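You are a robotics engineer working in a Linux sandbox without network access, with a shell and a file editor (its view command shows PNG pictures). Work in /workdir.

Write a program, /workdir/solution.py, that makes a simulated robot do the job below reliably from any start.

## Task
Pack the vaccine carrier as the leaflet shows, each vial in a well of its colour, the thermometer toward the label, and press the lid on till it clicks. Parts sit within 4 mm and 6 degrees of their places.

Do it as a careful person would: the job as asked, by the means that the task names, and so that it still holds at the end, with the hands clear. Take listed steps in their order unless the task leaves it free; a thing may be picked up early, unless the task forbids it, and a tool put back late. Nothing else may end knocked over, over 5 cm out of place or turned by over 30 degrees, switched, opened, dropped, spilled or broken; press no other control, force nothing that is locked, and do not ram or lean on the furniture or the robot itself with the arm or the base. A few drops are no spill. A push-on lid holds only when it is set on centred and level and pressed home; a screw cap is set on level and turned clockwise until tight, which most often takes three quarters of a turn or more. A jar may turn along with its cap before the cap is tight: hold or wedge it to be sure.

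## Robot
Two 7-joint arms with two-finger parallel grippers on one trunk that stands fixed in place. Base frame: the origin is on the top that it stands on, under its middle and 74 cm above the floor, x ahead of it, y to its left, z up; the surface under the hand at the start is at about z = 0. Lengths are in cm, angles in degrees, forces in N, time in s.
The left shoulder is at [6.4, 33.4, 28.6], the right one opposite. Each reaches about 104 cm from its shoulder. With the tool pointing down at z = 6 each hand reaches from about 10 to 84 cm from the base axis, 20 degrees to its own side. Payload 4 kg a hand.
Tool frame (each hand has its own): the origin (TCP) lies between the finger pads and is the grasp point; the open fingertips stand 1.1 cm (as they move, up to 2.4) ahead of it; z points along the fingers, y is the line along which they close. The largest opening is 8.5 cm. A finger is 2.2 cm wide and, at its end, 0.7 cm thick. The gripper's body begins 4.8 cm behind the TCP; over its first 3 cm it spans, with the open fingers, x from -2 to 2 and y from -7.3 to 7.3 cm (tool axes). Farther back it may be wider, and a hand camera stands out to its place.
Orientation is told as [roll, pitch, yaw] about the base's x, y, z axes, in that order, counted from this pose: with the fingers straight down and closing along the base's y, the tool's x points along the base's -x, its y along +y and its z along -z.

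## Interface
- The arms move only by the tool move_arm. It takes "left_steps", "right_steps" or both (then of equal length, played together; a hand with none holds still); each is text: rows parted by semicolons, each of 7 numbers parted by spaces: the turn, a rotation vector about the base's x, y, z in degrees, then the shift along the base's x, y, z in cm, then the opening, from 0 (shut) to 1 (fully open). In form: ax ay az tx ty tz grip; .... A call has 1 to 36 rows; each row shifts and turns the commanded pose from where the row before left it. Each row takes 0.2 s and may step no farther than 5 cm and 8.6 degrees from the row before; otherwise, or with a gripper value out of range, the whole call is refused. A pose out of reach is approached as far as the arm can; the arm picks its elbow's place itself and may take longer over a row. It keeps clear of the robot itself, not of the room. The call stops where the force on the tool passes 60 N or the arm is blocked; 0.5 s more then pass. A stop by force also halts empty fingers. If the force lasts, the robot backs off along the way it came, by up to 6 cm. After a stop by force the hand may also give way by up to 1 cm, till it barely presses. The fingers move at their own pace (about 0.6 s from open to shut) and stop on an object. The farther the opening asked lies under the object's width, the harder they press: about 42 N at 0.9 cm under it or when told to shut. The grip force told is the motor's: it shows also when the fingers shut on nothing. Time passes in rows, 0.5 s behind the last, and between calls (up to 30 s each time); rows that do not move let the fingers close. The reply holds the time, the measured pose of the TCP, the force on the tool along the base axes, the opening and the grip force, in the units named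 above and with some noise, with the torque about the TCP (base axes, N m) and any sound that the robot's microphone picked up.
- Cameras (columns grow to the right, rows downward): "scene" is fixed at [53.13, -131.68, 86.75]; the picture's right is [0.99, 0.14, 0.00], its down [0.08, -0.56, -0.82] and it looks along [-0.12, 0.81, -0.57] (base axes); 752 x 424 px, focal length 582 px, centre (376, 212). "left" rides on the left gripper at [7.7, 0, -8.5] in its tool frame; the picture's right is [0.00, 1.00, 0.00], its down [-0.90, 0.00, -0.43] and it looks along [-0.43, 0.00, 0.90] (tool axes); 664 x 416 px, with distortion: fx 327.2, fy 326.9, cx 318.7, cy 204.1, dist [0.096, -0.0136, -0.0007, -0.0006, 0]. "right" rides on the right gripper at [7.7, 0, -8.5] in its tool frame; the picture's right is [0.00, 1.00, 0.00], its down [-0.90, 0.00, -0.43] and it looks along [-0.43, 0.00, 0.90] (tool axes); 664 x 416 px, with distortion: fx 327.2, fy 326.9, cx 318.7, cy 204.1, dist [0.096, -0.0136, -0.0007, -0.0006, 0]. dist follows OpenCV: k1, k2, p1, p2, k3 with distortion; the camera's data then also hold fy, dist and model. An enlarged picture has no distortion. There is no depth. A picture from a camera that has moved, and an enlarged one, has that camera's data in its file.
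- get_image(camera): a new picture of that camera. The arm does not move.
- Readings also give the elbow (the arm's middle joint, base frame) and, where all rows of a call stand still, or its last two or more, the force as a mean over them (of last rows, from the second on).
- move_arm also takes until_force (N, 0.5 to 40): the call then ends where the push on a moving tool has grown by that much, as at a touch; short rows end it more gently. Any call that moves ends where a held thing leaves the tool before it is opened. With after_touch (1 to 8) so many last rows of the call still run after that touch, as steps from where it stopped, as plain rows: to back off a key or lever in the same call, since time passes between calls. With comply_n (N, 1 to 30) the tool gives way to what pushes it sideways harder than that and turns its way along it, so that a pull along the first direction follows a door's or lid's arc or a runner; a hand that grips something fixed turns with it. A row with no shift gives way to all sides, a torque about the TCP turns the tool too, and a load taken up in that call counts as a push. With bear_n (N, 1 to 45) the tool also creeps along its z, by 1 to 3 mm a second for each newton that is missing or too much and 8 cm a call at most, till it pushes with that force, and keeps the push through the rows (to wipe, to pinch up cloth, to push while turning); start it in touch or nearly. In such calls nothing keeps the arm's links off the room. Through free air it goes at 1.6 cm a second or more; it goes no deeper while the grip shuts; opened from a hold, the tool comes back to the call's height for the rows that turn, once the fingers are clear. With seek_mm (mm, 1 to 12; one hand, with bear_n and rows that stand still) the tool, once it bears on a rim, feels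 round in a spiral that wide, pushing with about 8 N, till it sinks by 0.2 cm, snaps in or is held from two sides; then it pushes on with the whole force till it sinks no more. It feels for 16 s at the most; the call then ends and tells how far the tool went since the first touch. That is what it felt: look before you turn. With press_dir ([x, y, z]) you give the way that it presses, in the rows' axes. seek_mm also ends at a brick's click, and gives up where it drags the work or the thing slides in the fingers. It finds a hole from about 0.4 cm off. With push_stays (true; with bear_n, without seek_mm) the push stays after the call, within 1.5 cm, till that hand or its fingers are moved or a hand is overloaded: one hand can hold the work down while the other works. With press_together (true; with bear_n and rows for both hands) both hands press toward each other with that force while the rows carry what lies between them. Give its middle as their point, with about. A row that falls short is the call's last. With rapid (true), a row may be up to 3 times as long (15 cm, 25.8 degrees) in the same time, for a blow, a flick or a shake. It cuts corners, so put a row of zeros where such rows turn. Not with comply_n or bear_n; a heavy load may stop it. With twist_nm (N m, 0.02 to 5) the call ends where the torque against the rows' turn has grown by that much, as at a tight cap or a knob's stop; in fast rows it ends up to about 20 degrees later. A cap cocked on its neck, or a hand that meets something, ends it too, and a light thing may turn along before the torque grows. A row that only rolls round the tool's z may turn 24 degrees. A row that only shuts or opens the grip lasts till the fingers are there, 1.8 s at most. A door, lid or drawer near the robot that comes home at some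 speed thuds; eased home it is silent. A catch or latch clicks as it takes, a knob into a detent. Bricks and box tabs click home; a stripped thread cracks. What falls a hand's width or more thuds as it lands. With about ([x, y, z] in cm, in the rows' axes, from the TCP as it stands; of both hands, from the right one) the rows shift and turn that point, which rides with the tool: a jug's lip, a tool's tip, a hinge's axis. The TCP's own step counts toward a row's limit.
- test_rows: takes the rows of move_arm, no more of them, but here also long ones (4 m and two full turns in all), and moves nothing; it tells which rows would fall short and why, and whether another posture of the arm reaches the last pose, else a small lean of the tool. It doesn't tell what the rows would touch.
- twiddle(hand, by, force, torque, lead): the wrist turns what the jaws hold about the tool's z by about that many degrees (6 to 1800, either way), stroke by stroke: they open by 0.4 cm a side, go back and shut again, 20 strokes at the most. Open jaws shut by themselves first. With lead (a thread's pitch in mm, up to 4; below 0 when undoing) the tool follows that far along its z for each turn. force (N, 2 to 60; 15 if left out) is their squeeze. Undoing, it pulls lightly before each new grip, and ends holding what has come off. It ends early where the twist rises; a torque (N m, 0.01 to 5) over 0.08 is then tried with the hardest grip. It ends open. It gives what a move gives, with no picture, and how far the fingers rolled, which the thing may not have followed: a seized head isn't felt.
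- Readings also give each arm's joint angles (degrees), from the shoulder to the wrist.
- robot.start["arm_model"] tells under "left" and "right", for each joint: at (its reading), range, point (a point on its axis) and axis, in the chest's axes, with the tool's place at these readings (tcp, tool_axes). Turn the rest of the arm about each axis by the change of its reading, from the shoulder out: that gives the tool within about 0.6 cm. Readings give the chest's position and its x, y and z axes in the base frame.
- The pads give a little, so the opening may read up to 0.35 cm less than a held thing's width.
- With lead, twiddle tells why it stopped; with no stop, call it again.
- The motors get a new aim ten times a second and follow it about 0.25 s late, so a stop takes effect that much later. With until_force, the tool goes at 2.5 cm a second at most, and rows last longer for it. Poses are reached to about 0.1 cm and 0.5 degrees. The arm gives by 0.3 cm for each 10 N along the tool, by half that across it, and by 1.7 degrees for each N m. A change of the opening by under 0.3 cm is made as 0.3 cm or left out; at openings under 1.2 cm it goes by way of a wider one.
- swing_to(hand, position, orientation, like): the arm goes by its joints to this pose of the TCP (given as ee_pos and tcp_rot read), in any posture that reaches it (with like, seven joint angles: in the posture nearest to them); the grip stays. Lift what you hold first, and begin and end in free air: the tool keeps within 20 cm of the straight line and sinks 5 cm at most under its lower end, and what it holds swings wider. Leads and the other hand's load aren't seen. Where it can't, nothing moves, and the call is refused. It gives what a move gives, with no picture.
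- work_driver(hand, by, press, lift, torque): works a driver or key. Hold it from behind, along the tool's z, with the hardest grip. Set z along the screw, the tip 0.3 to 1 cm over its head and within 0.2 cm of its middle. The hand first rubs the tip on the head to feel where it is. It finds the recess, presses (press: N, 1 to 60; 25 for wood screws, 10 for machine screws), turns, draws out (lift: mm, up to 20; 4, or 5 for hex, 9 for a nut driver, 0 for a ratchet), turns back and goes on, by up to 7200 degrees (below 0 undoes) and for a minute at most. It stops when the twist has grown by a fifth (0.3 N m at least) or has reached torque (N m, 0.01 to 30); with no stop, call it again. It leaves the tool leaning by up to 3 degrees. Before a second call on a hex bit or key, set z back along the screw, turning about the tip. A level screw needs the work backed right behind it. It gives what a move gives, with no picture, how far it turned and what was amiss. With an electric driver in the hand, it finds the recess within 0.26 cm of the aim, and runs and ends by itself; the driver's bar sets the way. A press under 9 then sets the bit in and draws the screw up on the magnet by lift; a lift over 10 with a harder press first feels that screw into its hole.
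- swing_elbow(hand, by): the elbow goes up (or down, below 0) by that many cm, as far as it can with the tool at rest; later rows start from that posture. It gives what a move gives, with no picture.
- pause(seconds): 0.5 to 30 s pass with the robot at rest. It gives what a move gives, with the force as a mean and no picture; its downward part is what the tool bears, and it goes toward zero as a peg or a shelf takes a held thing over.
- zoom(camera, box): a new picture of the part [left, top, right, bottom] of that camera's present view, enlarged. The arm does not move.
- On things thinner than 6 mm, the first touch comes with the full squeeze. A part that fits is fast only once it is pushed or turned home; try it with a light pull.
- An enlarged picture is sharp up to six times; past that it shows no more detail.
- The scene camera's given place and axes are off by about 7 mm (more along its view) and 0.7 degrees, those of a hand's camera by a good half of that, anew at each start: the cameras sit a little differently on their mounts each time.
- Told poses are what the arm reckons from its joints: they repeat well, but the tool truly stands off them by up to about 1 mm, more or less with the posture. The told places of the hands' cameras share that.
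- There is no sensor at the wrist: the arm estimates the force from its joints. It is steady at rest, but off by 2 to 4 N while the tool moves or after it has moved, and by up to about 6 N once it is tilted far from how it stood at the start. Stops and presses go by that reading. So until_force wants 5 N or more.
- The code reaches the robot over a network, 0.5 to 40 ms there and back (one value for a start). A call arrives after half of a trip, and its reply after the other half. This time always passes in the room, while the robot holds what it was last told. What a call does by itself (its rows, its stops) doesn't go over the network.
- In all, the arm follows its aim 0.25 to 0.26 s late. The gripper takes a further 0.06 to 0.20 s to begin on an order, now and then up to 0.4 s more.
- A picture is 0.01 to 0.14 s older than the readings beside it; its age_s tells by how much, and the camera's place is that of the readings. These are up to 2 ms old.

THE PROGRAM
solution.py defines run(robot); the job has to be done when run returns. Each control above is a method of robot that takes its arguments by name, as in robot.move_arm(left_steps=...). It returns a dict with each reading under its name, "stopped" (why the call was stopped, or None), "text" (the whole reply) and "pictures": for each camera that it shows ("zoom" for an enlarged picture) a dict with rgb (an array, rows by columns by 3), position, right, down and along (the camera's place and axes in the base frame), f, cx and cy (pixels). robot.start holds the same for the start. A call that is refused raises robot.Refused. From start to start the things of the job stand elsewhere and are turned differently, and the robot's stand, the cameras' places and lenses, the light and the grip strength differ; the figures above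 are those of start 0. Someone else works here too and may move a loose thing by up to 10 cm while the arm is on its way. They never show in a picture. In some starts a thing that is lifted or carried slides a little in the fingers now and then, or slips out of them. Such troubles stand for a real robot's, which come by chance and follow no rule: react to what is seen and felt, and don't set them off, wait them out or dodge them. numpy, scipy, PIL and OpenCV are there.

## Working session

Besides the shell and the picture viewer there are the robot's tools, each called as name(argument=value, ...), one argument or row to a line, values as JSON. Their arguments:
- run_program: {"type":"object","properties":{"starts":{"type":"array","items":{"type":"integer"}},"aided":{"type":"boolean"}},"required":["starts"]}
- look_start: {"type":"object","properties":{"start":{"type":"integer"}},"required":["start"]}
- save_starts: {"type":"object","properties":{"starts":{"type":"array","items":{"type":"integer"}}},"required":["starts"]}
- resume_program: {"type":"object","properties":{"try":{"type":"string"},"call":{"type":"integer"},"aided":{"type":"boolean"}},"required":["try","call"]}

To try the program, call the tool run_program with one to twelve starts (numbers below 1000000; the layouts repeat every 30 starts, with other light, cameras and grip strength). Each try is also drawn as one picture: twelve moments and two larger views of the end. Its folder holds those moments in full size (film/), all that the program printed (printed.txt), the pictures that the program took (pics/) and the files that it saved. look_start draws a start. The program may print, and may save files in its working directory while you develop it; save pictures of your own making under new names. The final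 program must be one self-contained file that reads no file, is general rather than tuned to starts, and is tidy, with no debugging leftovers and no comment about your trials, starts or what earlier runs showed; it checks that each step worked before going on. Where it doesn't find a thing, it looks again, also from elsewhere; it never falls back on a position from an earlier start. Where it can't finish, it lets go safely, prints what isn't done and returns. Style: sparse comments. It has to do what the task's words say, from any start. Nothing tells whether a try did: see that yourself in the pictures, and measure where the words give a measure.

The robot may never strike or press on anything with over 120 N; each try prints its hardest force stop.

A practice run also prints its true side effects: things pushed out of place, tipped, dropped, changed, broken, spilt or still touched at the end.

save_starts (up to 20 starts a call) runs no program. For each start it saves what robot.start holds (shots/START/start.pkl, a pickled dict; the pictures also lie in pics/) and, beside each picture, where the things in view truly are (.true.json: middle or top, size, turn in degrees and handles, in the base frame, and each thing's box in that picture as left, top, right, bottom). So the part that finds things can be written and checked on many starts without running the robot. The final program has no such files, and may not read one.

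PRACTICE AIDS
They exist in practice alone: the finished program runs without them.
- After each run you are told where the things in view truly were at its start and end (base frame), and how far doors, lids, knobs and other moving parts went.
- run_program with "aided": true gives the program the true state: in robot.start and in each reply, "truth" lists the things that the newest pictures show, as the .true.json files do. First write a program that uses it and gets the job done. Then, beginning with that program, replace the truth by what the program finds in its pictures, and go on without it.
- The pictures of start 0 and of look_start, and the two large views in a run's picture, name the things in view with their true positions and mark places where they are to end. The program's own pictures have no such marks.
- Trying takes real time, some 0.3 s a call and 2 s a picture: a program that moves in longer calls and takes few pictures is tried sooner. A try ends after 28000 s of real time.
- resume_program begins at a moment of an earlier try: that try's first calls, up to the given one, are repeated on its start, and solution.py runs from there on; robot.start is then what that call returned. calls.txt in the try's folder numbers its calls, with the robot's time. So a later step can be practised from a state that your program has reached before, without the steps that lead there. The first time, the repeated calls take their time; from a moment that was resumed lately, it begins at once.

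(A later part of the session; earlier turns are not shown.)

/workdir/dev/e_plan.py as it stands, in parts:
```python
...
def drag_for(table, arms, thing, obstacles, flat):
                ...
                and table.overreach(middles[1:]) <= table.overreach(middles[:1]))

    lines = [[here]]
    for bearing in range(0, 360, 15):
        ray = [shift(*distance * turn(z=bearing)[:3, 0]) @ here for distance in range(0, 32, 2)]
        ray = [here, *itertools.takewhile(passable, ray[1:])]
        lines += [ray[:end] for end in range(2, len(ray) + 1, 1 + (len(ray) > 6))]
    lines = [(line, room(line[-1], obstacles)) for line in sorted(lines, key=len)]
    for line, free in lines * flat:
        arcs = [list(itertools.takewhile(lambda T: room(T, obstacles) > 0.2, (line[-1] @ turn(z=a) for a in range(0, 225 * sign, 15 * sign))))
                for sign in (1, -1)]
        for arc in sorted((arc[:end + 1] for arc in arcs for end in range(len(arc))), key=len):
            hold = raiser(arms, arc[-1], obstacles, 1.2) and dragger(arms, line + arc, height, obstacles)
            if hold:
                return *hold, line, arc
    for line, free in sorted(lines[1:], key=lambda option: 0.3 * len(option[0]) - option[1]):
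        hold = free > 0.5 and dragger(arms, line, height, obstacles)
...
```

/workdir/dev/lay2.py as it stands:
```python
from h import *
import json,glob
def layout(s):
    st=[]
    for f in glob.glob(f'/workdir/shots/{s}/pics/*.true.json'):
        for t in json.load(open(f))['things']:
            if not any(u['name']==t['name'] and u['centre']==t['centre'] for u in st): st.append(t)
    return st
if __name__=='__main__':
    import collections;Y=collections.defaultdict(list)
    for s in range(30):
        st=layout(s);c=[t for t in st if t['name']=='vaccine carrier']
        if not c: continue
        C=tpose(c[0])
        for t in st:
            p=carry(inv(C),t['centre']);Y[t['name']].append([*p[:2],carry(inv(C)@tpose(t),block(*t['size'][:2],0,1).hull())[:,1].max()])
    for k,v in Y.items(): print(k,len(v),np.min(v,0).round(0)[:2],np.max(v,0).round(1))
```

```bash
cd /workdir/dev; cat z_dev.py t_base.py t_exp8.py t27.py h.py sm.py sl.py; cat a.txt b.txt
```

```text
import pickle, time, traceback, sys
LOG = []
TRUTH = {}
def log(*a):
    with open('log.txt', 'a') as f:
        print(*[np.round(x, 2).tolist() if isinstance(x, np.ndarray) else round(float(x), 2) if isinstance(x, float) else x for x in a], file=f)
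def err(kind, pose):
    ts = [t for t in LOG[-1]['truth'] or [] if kind.name in t['name'] and 'rack' not in t['name']]
    if not ts: return ''
    c = carry(pose, [0, 0, kind.height / 2]); t = min(ts, key=lambda t: np.linalg.norm(c - t['centre']))
    return 'e' + str((c - t['centre']).round(2).tolist() + [round(float(wrap(heading(pose[:3, 0]) - t['yaw'], kind.period)), 1)] * (kind.period > 15)).replace(' ', '')
def _look(self):
    reply = self.robot.get_image(camera=self.side)
    pic = dict(reply['pictures'][self.side]); pic['rgb'] = None
    tag = sys._getframe(1).f_code.co_name
    LOG.append(dict(tag=tag, cam=self.side, pic=pic, png=cv2.imencode('.png', reply['pictures'][self.side]['rgb'])[1], truth=reply.get('truth'), pose=self.pose.copy(), width=self.width, lens=self.lens, mount=self.mount.copy(), table=self.table_colour))
    log('  #%d' % (len(LOG) - 1), tag, 'cpu', time.process_time())
    v = View(reply['pictures'][self.side], self); v.truth = reply.get('truth'); v.entry = LOG[-1]
    return v
Arm.look = _look
_run = run
def run(robot):
    try: _run(robot)
    except Exception:
        log(traceback.format_exc()); raise
    finally: pickle.dump(LOG, open('log.pkl', 'wb'))

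def begin(robot):
    global a,R
    R=robot
    robot.start.setdefault('arm_model',{s:{'point':[[0,0,0],[6.4,y,0.05]]} for s,y in(('left',33.4),('right',-33.4))})
    robot.start.update(robot.pause(seconds=0.5))
    robot.start['pictures']=robot.get_image(camera='right')['pictures']
    a=Arm(robot,'right');a.opening=min(a.width,8.5)
    return a
def tr(name='ice pack',near=None,cam='scene'):
    near=a.pose if near is None else near
    ts=[t for t in R.get_image(camera=cam)['truth'] if t['name']==name and (name!='ice pack' or t['centre'][1]<-35)]
    if not ts: return None
    return min(ts,key=lambda t:spread(shift(*t['centre']),near))
def rep(tag,name='ice pack'):
    t=tr(name);log(tag,a.pose[:3,3],'w',a.width,a.squeeze,'F',a.force,'|',*((t['centre'],t['yaw'],t['tilt'],t['foot_top_z']) if t else ()))
    return t
def flat(t): return shift(*t['centre'][:2])@turn(z=t['yaw'])
def go(T):
    a.line(at_height(a.pose,max(16,a.pose[2,3])));s=a.follow(a.route(a.pose,at_height(T,16)));s=s or a.line(shift(z=3)@T,step=2) or a.line(T,step=.5,until_force=8)
    if s: log('go',s)
def tips(P,w): return P@shift(z=-tip_depth(w))
def best(*Ts): return max(Ts,key=a.slack)
def slide(P,Q):
    a.set_fingers(7.6)
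    G=max((turn(z=k)@shift(z=2.8)@tool(0)@shift(z=-tip_depth(7.6)) for k in (90,270)),key=lambda G:min(a.slack(P@G),a.slack(Q@G)))
    go(shift(z=.5)@P@G);D=shift(z=-.7)
    path=straight(a.pose,D@P@G,.3)+straight(D@P@G,D@Q@G,1.5,6)+straight(D@Q@G,shift(z=4)@Q@G,1)
    s=a.follow(path)
    if s: log('slide',s)
def play(path,start,**k):
    return a.note(R.move_arm(**a.rows(path,start),**k))

def raising(E,yaw,h=1.0,most=55,down=.9):
    r=.53;p1=np.degrees(np.arcsin((2.8-h)/8.5))
    def hand(th,ph,down,lead,u=-9.5,z=h):
        A=carry(shift(-r+r*np.radians(th)+lead,0,r-down)@turn(y=th),[u+r,0,z-r])
        return E@shift(*A)@turn(y=min(th-ph,most))@shift(8.5/2)@tool(yaw)@shift(z=-tip_depth(8.5))
    s0=8.5*np.cos(np.radians(3));s1=8.5*np.cos(np.radians(p1));z0=2.8-8.5*np.sin(np.radians(3))
    E=E@shift(.25)
    start=[hand(0,3,-.2,x,z=z0) for x in(-.9,-.6,-.3,0)]
    press=[hand(0,3,down*k,.3*down*k,z=z0) for k in(0,.5,1)]
    wedge=[hand(0,3+(p1-3)*k,down,.3*down,-9.5+(s0-s1)*k,z0+(h-z0)*k) for k in(.33,.66,1)]
    lift=[hand(th,p1,np.interp(th,[0,40,62,94],[down,down,.35,.3]),np.interp(th,[0,6,40,62],[.3*down,.3*down+.5,.3*down+.5,.4]),-9.5+(s0-s1)) for th in np.linspace(0,94,25)[1:]]
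    return start,press+wedge+lift

def run(robot):
    a=begin(robot);a.line(shift(z=6)@a.pose)
    for x,y,yaw_,h,most in VARIANTS:
        Q=shift(x,y)@turn(z=yaw_-90)
        t=tr()
        if t['tilt']<5:
            P=flat(t);a.set_fingers(4.5);G=max((shift(z=8.0)@tool(k) for k in(0,180)),key=lambda G:a.slack(P@G));go(P@G);a.set_fingers(0)
            a.line(shift(z=4)@a.pose);T=best(*(shift(x,y,.6)@turn(z=yaw_)@shift(4)@turn(y=-25)@turn(z=k)@G for k in(90,270)))
            a.follow(a.route(a.pose,shift(z=3)@T));a.line(T);a.set_fingers(8.5);a.line(shift(z=8)@T);t=tr()
        for k in range(3):
            P=flat(t);P=min((P,P@turn(z=180)),key=lambda X:apart(X,Q)[1])
            if apart(P,Q)[1]<15 and apart(P,Q)[0]<3: break
            slide(P,Q);t=tr()
        E=P@shift(0,4.75,0)@turn(z=90)
        yaw=max((90,-90),key=lambda y:min(a.slack(T) for T in raising(E,y,h,most)[1]))
        start,path=raising(E,yaw,h,most);a.set_fingers(8.5);go(start[0]);a.follow(start);a.settle(start[-1])
        s=play(path,a.pose);f=a.force@E[:3,:3];t0=tr()
        up=shift(z=1.2)@path[-1];play(straight(path[-1],up,.4)+straight(up,up@shift(z=-5),1.5)+straight(up@shift(z=-5),shift(z=8)@up@shift(z=-5),2),path[-1]);t=tr()
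        log((x,y,yaw_,h,most),'slack',min(a.slack(T) for T in path),s,f.round(1),t0['tilt'],carry(inv(E),t0['centre']),'->',t['tilt'],carry(inv(E),t['centre']))
VARIANTS=[(54,-48,215,1.0,55),(54,-46,225,1.4,50),(46,-44,240,1.0,50),(62,-44,220,1.0,45)]
from t9 import *
def scene(s):
    tb,arms,C=world(s);st=layout(s);tb.racks=[RACK[0].moved(tpose(t)) for t in st if 'rack' in t['name']]
    F=tb.leaflet[0].pose@shift(z=16);tb.wall=[block(240,40,-40,60,y=22).moved(level(F))]
    return tb,arms,C
if __name__=='__main__':
  for s in map(int,sys.argv[1:]):
    tb,arms,C=scene(s);rng=np.random.default_rng(s);packs=[t for t in tb.loose if t.kind is ice_pack];tb.loose=[t for t in tb.loose if t not in packs]
    tb.packed+=[Thing(ice_pack,tb.place_of(x)) for x in STEPS[0][:3]];out=[];t0=time.time()
    for p in packs:
      for side in(1,-1):
        racked=p.pose[2,3]>.2
        if racked and rng.random()<.5: continue
        P=at_height(p.pose,0)@turn(z=rng.normal(0,8))@shift(rng.normal(0,1),side*rng.uniform(4,8),4.0 if racked else 1.4)@turn(x=-90*side)@inv(ice_pack.middle)
        th=Thing(ice_pack,P);obs=tb.solids()+tb.racks+tb.wall
        if clearance(carry(P,ice_pack.skin),tb.solids(),0)<-.2 or (not racked and clearance(carry(P,ice_pack.skin),tb.racks,0)<-.2): continue
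        r=('R' if racked else str(p.pose[:2,3].round().astype(int).tolist()).replace(' ',''))+':'
        for k in range(5):
            flat=th.middle[2,3]<1.9;x=flat and raiser(arms,lying(th),obs,0)
            if x: r+='UP'+x[0].side[0];break
            try: arm,G,line,arc=drag_for(tb,arms,th,obs,flat)
            except Setback: r+='BOXED';break
            r+=f'{arm.side[0]}{2*len(line)-2}/{15*len(arc)-15},';th.pose=arc[-1]@inv(lying(th))@shift(z=1.4-th.middle[2,3])@th.pose
        out.append(r)
    print(s,f'{time.time()-t0:.0f}s',' '.join(out),flush=True)
import os,pickle,types
log=lambda *a:None
for f in('a_core','b_vision','c_things','d_table','e_plan'): exec(compile(open(f'/workdir/dev/{f}.py').read(),f,'exec'))
from mont import mont
def load(run): return pickle.load(open(f'/workdir/runs/{run}/log.pkl','rb'))
def tpose(t): return shift(*t['centre'][:2],t['foot_top_z'][0])@turn(z=t['yaw'])
class FakeArm:
    def __init__(s,table): s.mount=np.eye(4);s.calibrated=True;s.table_colour=table
    def view(s,e):
        if 'pose' not in e:
            r=e['read'];T=shift(*r[e['cam']+'_ee_pos']);T[:3,:3]=Rotation.from_euler('xyz',r[e['cam']+'_tcp_rot'],degrees=True).as_matrix();e['pose']=T@DOWN;e['width']=r[e['cam']+'_grip_width']
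        s.lens=e.get('lens',getattr(s,'lens',inv(e['pose'])@camera_pose(e['pic'])))
        if 'png' in e: e['pic']['rgb']=cv2.imdecode(e['png'],1)
        s.pose=e['pose'];s.width=e['width'];v=View(e['pic'],s);v.e=e;return v
def fake(L,cam='right'):
    a=FakeArm(np.median([np.median(e['pic']['rgb'][:240].reshape(-1,3),0) for e in L if e['cam']==cam and e['tag'] in('survey','carrier')],0).astype(np.float32));return a
def draw(v,shapes,solids=(),zoom=1,reach=.1,crop=None):
    im=v.raw[...,::-1].copy();m=v.clear<.5;im[m]=im[m]//2+np.array([60,0,60],np.uint8)
    im=cv2.resize(im,None,fx=zoom,fy=zoom,interpolation=cv2.INTER_CUBIC)
    E=v.edges(shapes,solids,reach)
    if len(E):
        uv=(v.project(E[:,:3])+.5)*zoom
        for p,ok,g in zip(uv,agreeing(E),E[:,6]): cv2.circle(im,(int(p[0]),int(p[1])),1,(0,255,0) if ok else (0,0,255) if np.isnan(g) else (0,255,255),-1)
        if crop:
            c=((uv.min(0)+uv.max(0))/2).astype(int);h=int(max((uv.max(0)-uv.min(0)).max()/2+10,crop/2))
            im=cv2.resize(cv2.getRectSubPix(im,(2*h,2*h),(float(c[0]),float(c[1]))),(crop,crop),interpolation=cv2.INTER_AREA)
    elif crop: im=cv2.resize(im,(crop,crop))
    return im
SH={'ice pack':PACK,'vial insert':INSERT,'vaccine vial':vial('red'),'diluent vial':vial('green'),'thermometer':THERMOMETER,'foam pad':FOAM,'carrier lid':LID,'vaccine carrier':CARRIER}
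# summary of logs: sm.py NNN
import sys,glob,re
for d in sorted(glob.glob(f'/workdir/runs/{sys.argv[1]}_*'),key=lambda d:int(d.split('start')[-1])):
    L=open(d+'/log.txt').read().splitlines();out=[];cur='';n=0;last=''
    for l in L:
        if l.startswith('  #'): last=l.split()[0]
        if l.startswith('== plan'):
            cur=l[8:13].strip();n=0
            if ' left ' in l or 'STAGE' in l: out.append(cur+(':L' if ' left ' in l else '')+(':stage' if 'STAGE' in l else ''))
        if l.startswith('   in hand'):
            n+=1
            if n>1: out.append(f'{cur}:retry{last}')
        if l.startswith('SETBACK'): out.append(f'[{l[8:70]} {last}]')
        if l.startswith('   dropped'): out.append(l[3:70])
        if l.startswith('Traceback'): out.append('CRASH '+L[-2])
        if l.startswith('   press') and ('False' in l): out.append('nosnap')
        m=re.search(r'TRUE e\[(.*)\]',l)
        if m:
            v=[float(x) for x in m[1].split(',')]
            if (v[0]**2+v[1]**2)**.5>.3 or abs(v[2])>.25 or (len(v)>3 and abs(v[3])>3): out.append(f'{cur}:OFF{v}')
    print(d.split('start')[-1],' '.join(out))
import sys,glob,re
for d in sorted(glob.glob(f'/workdir/runs/{sys.argv[1]}_*'),key=lambda d:int(d.split('start')[-1])):
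    out=[];sq=''
    for l in open(d+'/log.txt'):
        if l.startswith('== plan'): out.append(' '+l[8:10]);first=True
        if l.startswith('   grip '):
            w,f=l.split()[1:3]
            if out[-1]==' ic': sq=f
            if out[-1]==' fo': out.append(f'({w},{f})')
        m=re.match(r'   in hand \[(.*?)\] \[(.*?)\]',l)
        if m:
            p=[float(x) for x in m[1].split(',')];r=[float(x) for x in m[2].split(',')]
            if max(map(abs,p))>.25 or max(map(abs,r))>1.5: out.append(f'<{p[0]:.1f},{p[1]:.1f},{p[2]:.1f}|{r[1]:.0f},{r[2]:.0f}>')
        if l.startswith('   dropped'): out.append('DROP')
    print(d.split('start')[-1],sq,''.join(out)[:330])
Traceback (most recent call last):
  File "/workdir/dev/t27.py", line 21, in <module>
    try: arm,G,line,arc=drag_for(tb,arms,th,obs,flat)
                        ~~~~~~~~^^^^^^^^^^^^^^^^^^^^^
  File "e_plan", line 205, in drag_for
TypeError: can't multiply sequence by non-int of type 'numpy.bool'
Traceback (most recent call last):
  File "/workdir/dev/t27.py", line 21, in <module>
    try: arm,G,line,arc=drag_for(tb,arms,th,obs,flat)
                        ~~~~~~~~^^^^^^^^^^^^^^^^^^^^^
  File "e_plan", line 205, in drag_for
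TypeError: can't multiply sequence by non-int of type 'numpy.bool'
```

```bash
cd /workdir/dev; sed -i 's/for line, free in lines \* flat:/for line, free in lines if flat else ():/' e_plan.py; cat t9.py | head -30; (timeout 500 python3 t27.py 0 1 2 3 4 5 6 7 > a.txt 2>&1 &) ; timeout 500 python3 t27.py 8 10 13 16 19 21 24 27 > b.txt 2>&1; sleep 20; cat a.txt b.txt
```

```text
from lay2 import *
import sys,time
KN={'ice pack':ice_pack,'vial insert':insert,'vaccine vial':vaccine,'diluent vial':diluent,'thermometer':thermometer,'foam pad':foam,'carrier lid':lid}
def world(s):
    st=layout(s);S=pickle.load(open(f'/workdir/shots/{s}/start.pkl','rb'));R=types.SimpleNamespace(start=S);arms=[Arm(R,'right'),Arm(R,'left')];tb=Table(arms)
    C=tpose([t for t in st if t['name']=='vaccine carrier'][0]);tb.packed=[Thing(carrier,C)]
    tb.loose=[Thing(KN[t['name']],tpose(t)) for t in st if t['name'] in KN]
    lf=[tpose(t) for t in st if t['name']=='leaflet'];lf=lf[0] if lf else C@shift(32,29)@turn(z=-6)
    F=lf@shift(y=-9.6)@turn(x=-28);tb.leaflet=[block(44.6,3,0,32,y=1.5).moved(F)]
    tb.landmarks=np.vstack([tb.landmarks,carry(F,[[-20,0,29],[10,0,29]]),*(t.pose[:3,3] for t in tb.loose)]);tb.fence=ConvexHull(tb.landmarks[:,:2]).equations
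    return tb,arms,C
if __name__=='__main__':
  for s in (map(int,sys.argv[1:]) if sys.argv[1:] else range(30)):
    tb,arms,C=world(s);arms=arms[:int(os.environ.get('ARMS',2))];out=[];t0=time.time();wall=99;at={a:a.polar(-55 if a.side=='left' else -10,36,36) for a in arms}
    for step in STEPS:
        seats=list(step);n=0
        while seats:
            things=[t for t in tb.loose if t.kind in {x.kind for x in seats}]
            if not things:
                for x in seats: tb.packed.append(Thing(x.kind,tb.place_of(x)))
                break
            W=plans(tb,arms,things,seats)
            if not W:
                out.append(f'NONE {things[0].kind.name} {things[0].pose[:2,3]}')
                for x in seats: tb.packed.append(Thing(x.kind,tb.place_of(x)))
                break
            p=W[0];k=p.thing.kind;a=p.arm;tb.loose.remove(p.thing);p.goal=tb.place_of(p.seat)@p.in_seat if p.seat else resting_place(tb,a,p.thing,inv(p.grasp));tb.loose.append(p.thing);old=shift(*p.thing.pose[:2,3]);P,Q=p.thing.pose@p.grasp,shift(z=p.grip.short)@p.goal@p.grasp
            room=clearance(carry(P,hand_points(k.width+1.6)),tb.solids(p.thing));sl=min(a.slack(P),a.slack(Q))
            pts=hand_points(k.width+1.6);w1=way(tb,a,at[a],entry(P),pts);tb.loose.remove(p.thing)
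            pts2=np.vstack([pts,carry(inv(p.grasp),k.skin)]);w2=way(tb,a,entry(P),entry(Q),pts2);at[a]=entry(Q)
0 1s R:r18/0,r0/90,UPr R:r18/0,r0/45,UPr R:r14/0,r0/90,UPr [58,-57]:UPr [58,-57]:r0/15,UPr [47,-50]:UPr [47,-50]:UPr
1 1s R:r18/0,r0/75,UPr R:r14/0,r0/60,UPr [62,-51]:r0/105,UPr [62,-51]:r0/75,UPr
2 2s R:BOXED [32,-44]:r2/135,UPr [32,-44]:r10/30,UPr
3 1s [68,-39]:r4/105,UPr [53,-41]:r0/30,UPr R:r14/0,r0/90,UPr R:r14/0,r0/60,UPr R:r10/0,UPr
4 2s R:r26/0,r0/60,UPr R:r30/0,r0/75,UPr R:BOXED R:r14/0,r0/75,UPr [70,-46]:r6/60,UPr
5 0s [62,-43]:r0/120,UPr
6 2s R:r18/0,r0/105,UPr [65,-46]:UPr [65,-46]:r0/45,UPr R:r14/0,r0/45,UPr R:r18/0,r0/75,UPr [48,-42]:r0/30,UPr [48,-42]:r0/90,UPr
7 0s [68,-45]:r2/135,UPr [60,-49]:r0/45,UPr
8 1s [51,-47]:r2/60,UPr [51,-47]:UPr [69,-49]:r0/15,UPr [69,-49]:r2/135,UPr
10 5s R:r14/0,r2/0,r2/0,r22/90,UPr R:r18/0,r0/75,UPr R:r22/0,r0/60,UPr R:r14/0,r0/60,UPr [66,-46]:r0/120,UPr
13 3s [30,-40]:r14/120,UPr [48,-41]:r0/75,UPr [61,-50]:UPr R:r22/0,r0/45,UPr R:r8/0,r0/90,UPr
16 18s R:r14/0,r2/150,UPr [69,-49]:r0/120,UPr [69,-49]:UPr [20,-39]:r2/0,r2/0,r2/0,r2/0,r2/0, [20,-39]:BOXED R:r18/0,r0/60,UPr R:r6/0,r0/75,UPr
19 2s R:r18/0,r0/75,UPr [55,-44]:r0/15,UPr [55,-44]:r6/60,UPr [73,-45]:r2/120,UPr [73,-45]:r10/60,UPr
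21 20s R:BOXED R:r18/0,r2/0,r2/0,r2/0,r2/0, R:BOXED R:r18/0,r2/0,r2/0,r2/0,l2/0, [26,-46]:r4/0,r2/0,r2/0,r2/0,r2/0,
24 1s [58,4]:BOXED R:r18/0,r0/75,UPr R:r22/0,r0/75,UPr [66,-47]:UPr
27 7s [17,-16]:l2/165,UPl [43,-64]:r0/90,UPr R:r14/0,r2/0,l2/0,l2/0,l2/0, R:r14/0,r0/90,UPr R:r18/0,r0/45,UPr R:r6/0,r0/75,UPr
```

```bash
cd /workdir/runs; grep -n -B6 -A3 SETBACK 019_start7/log.txt | cut -c1-170 | head -60; grep -h -B2 '   press' 019_*/log.txt 018_*/log.txt | cut -c1-150 | head -30
```

```text
154-  #53 views_from cpu 45.88
155-  #54 views_from cpu 45.95
156-  #55 views_from cpu 46.04
157-  #56 views_from cpu 46.12
158-  #57 views_from cpu 46.19
159-calibrated left [31.53, -18.0, 0.0] 0.67 [-0.01, -0.42, -0.9] [-0.44, 0.44, 0.16]
160:SETBACK the diluent vial cannot be reached
161-  #58 work cpu 48.5
162-  #59 views_from cpu 48.58
163-  #60 views_from cpu 48.65
--
174-stock [('lid', 42.7, 9.3, 0.3), ('foam pad', 41.6, -40.5, 0.1), ('thermometer', 17.5, 12.9, 0.3), ('diluent vial', 13.5, -29.5, -0.1)] 1
175-== plan diluent vial [13.5, -29.51, -0.12] right -2.93 0 lean -38 0.0 STAGE
176-  #66 sight cpu 56.71
177-   sight 0.09 0.0 0.9 [29] e[0.04,-0.03,-0.12]
178-  #67 sight cpu 56.79
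179-   sight 0.41 0.0 0.66 [53] e[-0.36,0.01,-0.12]
180:SETBACK the right arm was stopped: fell short
181-  #68 work cpu 56.89
182:SETBACK the right arm was stopped: fell short
183-  #69 work cpu 56.94
   in hand [-0.0, 0.02, 0.12] [0.43, -0.04, -0.19] 0.73 [188] w 1.61 e[0.03,-0.02,0.3,-0.6]
   lower 6 0.4 [-0.0, -0.01] [1.7, -0.2, -3.4] w 1.56
   press 32 [29.46, -15.11, 17.85] [1.2, -2.1, -0.8] True
--
   in hand [-0.0, 0.0, -0.55] [0.14, -0.56, 0.01] 0.81 [173] w 1.59 e[0.02,0.0,0.15,0.1]
   lower 6 0.38 [0.06, -0.06] [0.9, -1.5, -3.1] w 1.59
   press 32 [29.59, -14.75, 17.39] [-0.1, -0.8, -5.3] True
--
   in hand [0.0, -0.02, -0.05] [-0.07, 0.28, -0.23] 0.77 [152] w 1.56 e[0.05,-0.18,0.21,-0.2]
   lower 6 0.42 [0.01, -0.06] [-0.6, -1.0, -1.4] w 1.56
   press 32 [31.54, -11.07, 17.95] [0.4, -0.8, -2.6] True
--
   in hand [-0.0, -0.01, 0.03] [-0.03, 0.19, 0.07] 0.76 [150] w 1.56 e[-0.04,-0.03,0.21,-0.2]
   lower 6 0.4 [-0.02, -0.03] [-0.9, 0.9, -2.6] w 1.56
   press 32 [31.44, -18.02, 17.87] [-0.4, 1.8, -4.7] True
--
   in hand [-0.58, 0.0, -0.01] [0.1, -1.5, -0.05] 0.82 [155] w 1.56
   lower 6 0.38 [-0.0, 0.06] [4.6, 0.2, -0.8] w 1.56
   press 32 [31.46, -18.08, 17.88] [4.0, -0.2, 0.6] True
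```

```bash
cd /workdir/dev; cat t18.py | head -50; cat t_drop.py
```

```text
from h import *
import glob,sys
cases=[]
if os.path.exists('foamcases.pkl'): cases=pickle.load(open('foamcases.pkl','rb'))
else:
  for d in sorted(glob.glob('/workdir/runs/01[3-9]_*')):
    if not os.path.exists(d+'/log.pkl'): continue
    L=pickle.load(open(d+'/log.pkl','rb'));cur=None
    for l in open(d+'/log.txt'):
        if l.startswith('== plan'): cur=l[8:12]
        if l.startswith('  #') and cur=='foam':
            e=L[int(l.split()[0][1:])]
            if e['tag'] in('sight','pick','align','sits_well') and e['truth'] and any('foam' in t['name'] for t in e['truth']): cases.append((d.split('/')[-1],l.split()[0],e))
  pickle.dump(cases,open('foamcases.pkl','wb'))
def like_new(self,shape,pixels,inner):
    if shape.colour != 'dark':
        return sample(self.paint[shape.colour], pixels)
    tone = sample(self.rgb, inner[None])[0]
    tone = (tone + np.median(tone, axis=0)) / 2
    off = np.maximum(np.log((sample(self.rgb, pixels) + 5) / (tone[:, None] + 5)),0).max(2)
    return np.exp(-(off / W) ** 2) * ramp(sample(self.paint['dark'], inner[None]).T, 0.1, 0.5)
old=View.likeness
def test(shapes,show=False):
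    rng=np.random.default_rng(0);res={};ims=[]
    for run,i,e in cases:
        a=FakeArm(e['table']);a.mount=e['mount'];v=a.view(e)
        t=[t for t in e['truth'] if 'foam' in t['name']][0]
        if t.get('tilt',0)>3: continue
        P=shift(*np.subtract(t['centre'],[0,0,1.7]))@turn(z=t['yaw']);sh=shapes
        if e['tag'] in('pick','align'):
            sc=1+np.abs((inv(v.tool)@P)[1,:3])*(min(e['width']+.06,1.8)/1.8-1);sh=[replace(s,half=tuple(s.half*sc)) for s in shapes]
        sol=[s for u in e['truth'] if u['name'] in SH and u is not t and 'lid' not in u['name'] for s in placed(SH[u['name']],tpose(u))]
        F=shift(*P[:3,3])@turn(z=yaw_of(v.tool))
        b=fit(sh,shift(*rng.normal(0,.2,2))@P@turn(z=rng.normal(0,1)),[v],(.5,.5,0,0,0,5),sol,reaches=REACHES[1:])
        d=inv(F)@b.pose@inv(P)@F
        res.setdefault(e['tag']+('H' if e['tag']=='sight' and v.tool[2,3]>20 else ''),[]).append([*d[:2,3],rotvec(d)[2],b.support])
        if show and e['tag']==show: ims.append(draw(v,placed(sh,b.pose),sol,zoom=2,crop=380))
    for k,r in res.items():
        r=np.array(r);print(f'  {k:10s} n{len(r)} med',np.median(r,0).round(2),'p90',np.percentile(np.abs(r[:,:3]),90,axis=0).round(2),'minsup',np.percentile(r[:,3],10).round(2))
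    if show: mont(ims[:12],4,'m1.png',1)
if __name__=='__main__':
    print('old');test(FOAM)
    View.likeness=like_new
    for W,L_,e in((.2,10.2,.0),(.2,10.2,.15),(.3,10.2,.15),(.2,10.1,.15)):
        print(W,L_,e);test([block(L_,L_,0,1.6,corner=max(e,.1),edge=e,colour='dark'),FOAM[2]])

def run(robot):
    job=Job(robot);job.get_ready();job.survey();tb=job.table
    rng=np.random.default_rng(int(abs(tb.loose[0].pose[0,3])*100))
    plain=job.withdraw
    things=[t for t in tb.loose if t.kind is ice_pack]+[next(t for t in tb.loose if t.kind is k) for k in(vaccine,diluent,thermometer)]
    for th in things:
        a=job.arm
        try:
            tb.vacated=[np.eye(4)]
            plan=[p for p in plans(tb,[a],[th],STEPS[0] if th.kind is ice_pack else []) if job.feasible(p)][:1] if 0 else next((p for p in plans(tb,[a],[th],[])[:6] if job.feasible(p)),None)
            if plan is None: continue
            job.setbacks=1;job.withdraw=lambda:None;job.pick(plan);job.withdraw=plain
            P=a.pose;up=at_height(P,P[2,3]+6);path=straight(P,up,2.0)+straight(up,entry(P),3.0);n=len(path)
            k=int(rng.integers(n-3,n+2));job.held=None
            if k>=n:
                a.follow(path);d=unit((tb.packed[0].pose[:3,3]-P[:3,3])*[1,1,0]);path=[shift(*(3*i*d))@a.pose@turn(z=4*i) for i in range(1,6)];k-=n
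            rows=a.rows(path,a.pose)['right_steps'].split('; ')
            rows=[r if i<k else ' '.join(r.split()[:6]+['%.3f'%((a.width+1)/8.5)]) for i,r in enumerate(rows)]
            a.note(robot.move_arm(right_steps='; '.join(rows)));a.opening=a.width+1;a.set_fingers(8.5);a.line(at_height(a.pose,24))
            log('DROP',th.kind.name,th.pose[:3,3],k,len(path))
        except Setback as e:
            job.withdraw=plain;job.held=None;log('skip',e);a.set_fingers(5);job.withdraw()
    tb.loose=[];log('SWEEP',len(LOG));vs=job.sweep();seen={}
    for v in vs:
        for t in v.truth: seen[t['name'],tuple(t['centre'])]=t
    for t in seen.values():
        if t['name'] in('ice pack','thermometer') or t.get('tilt',0)>3:
            log('STATE',t['name'],t['centre'],t['yaw'],t.get('tilt'),t['foot_top_z'],len(LOG))
            if t['name'] in('ice pack','thermometer') and t.get('tilt',0)>3:
                try: job.views_of(np.array(t['centre']),34,t['yaw']+np.arange(0,360,90),-5)
                except Setback: pass
```

```bash
cd /workdir/runs; tail -8 019_start7/calls.txt | cut -c1-420; sed -n 140,152p 019_start7/log.txt | cut -c1-200; grep -n "plan dil" 010_start7/log.txt | cut -c1-200
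```

```text
305 512.2 s move_arm
306 512.9 s move_arm
307 513.7 s move_arm
308 514.6 s move_arm
309 514.6 s get_image
310 515.4 s move_arm
311 515.4 s get_image
312 516.2 s move_arm
  #49 sight cpu 43.72
   sight 0.2 0.0 0.94 [51] e[0.07,-0.18,-0.03]
   grip 2.09 24.4
  #50 pick cpu 43.87
   gripped [-0.06, -0.06, 0.01] 0.69 [42] e[0.17,-0.16,-0.03]
  #51 align cpu 43.99
   in hand [-0.15, 0.04, 0.15] [0.03, 0.66, -0.0] 0.95 [43] w 2.09 e[-0.13,-0.01,0.12]
   carrier [0.09, -0.12] -0.41 0.46 [262]
   wells [-0.07, 0.08] -0.01 0.71 [120]
   lower 6 1.15 [-0.01, -0.03] [0.5, -0.6, 1.7] w 2.09
  #52 sits_well cpu 44.5
   carrier [0.03, 0.05] 0.21 0.58 [310]
   inspect [0.0, 0.01] 0.0 0.9 [21] TRUE e[0.01,0.05,0.0]grep: 010_start7/log.txt: No such file or directory
```

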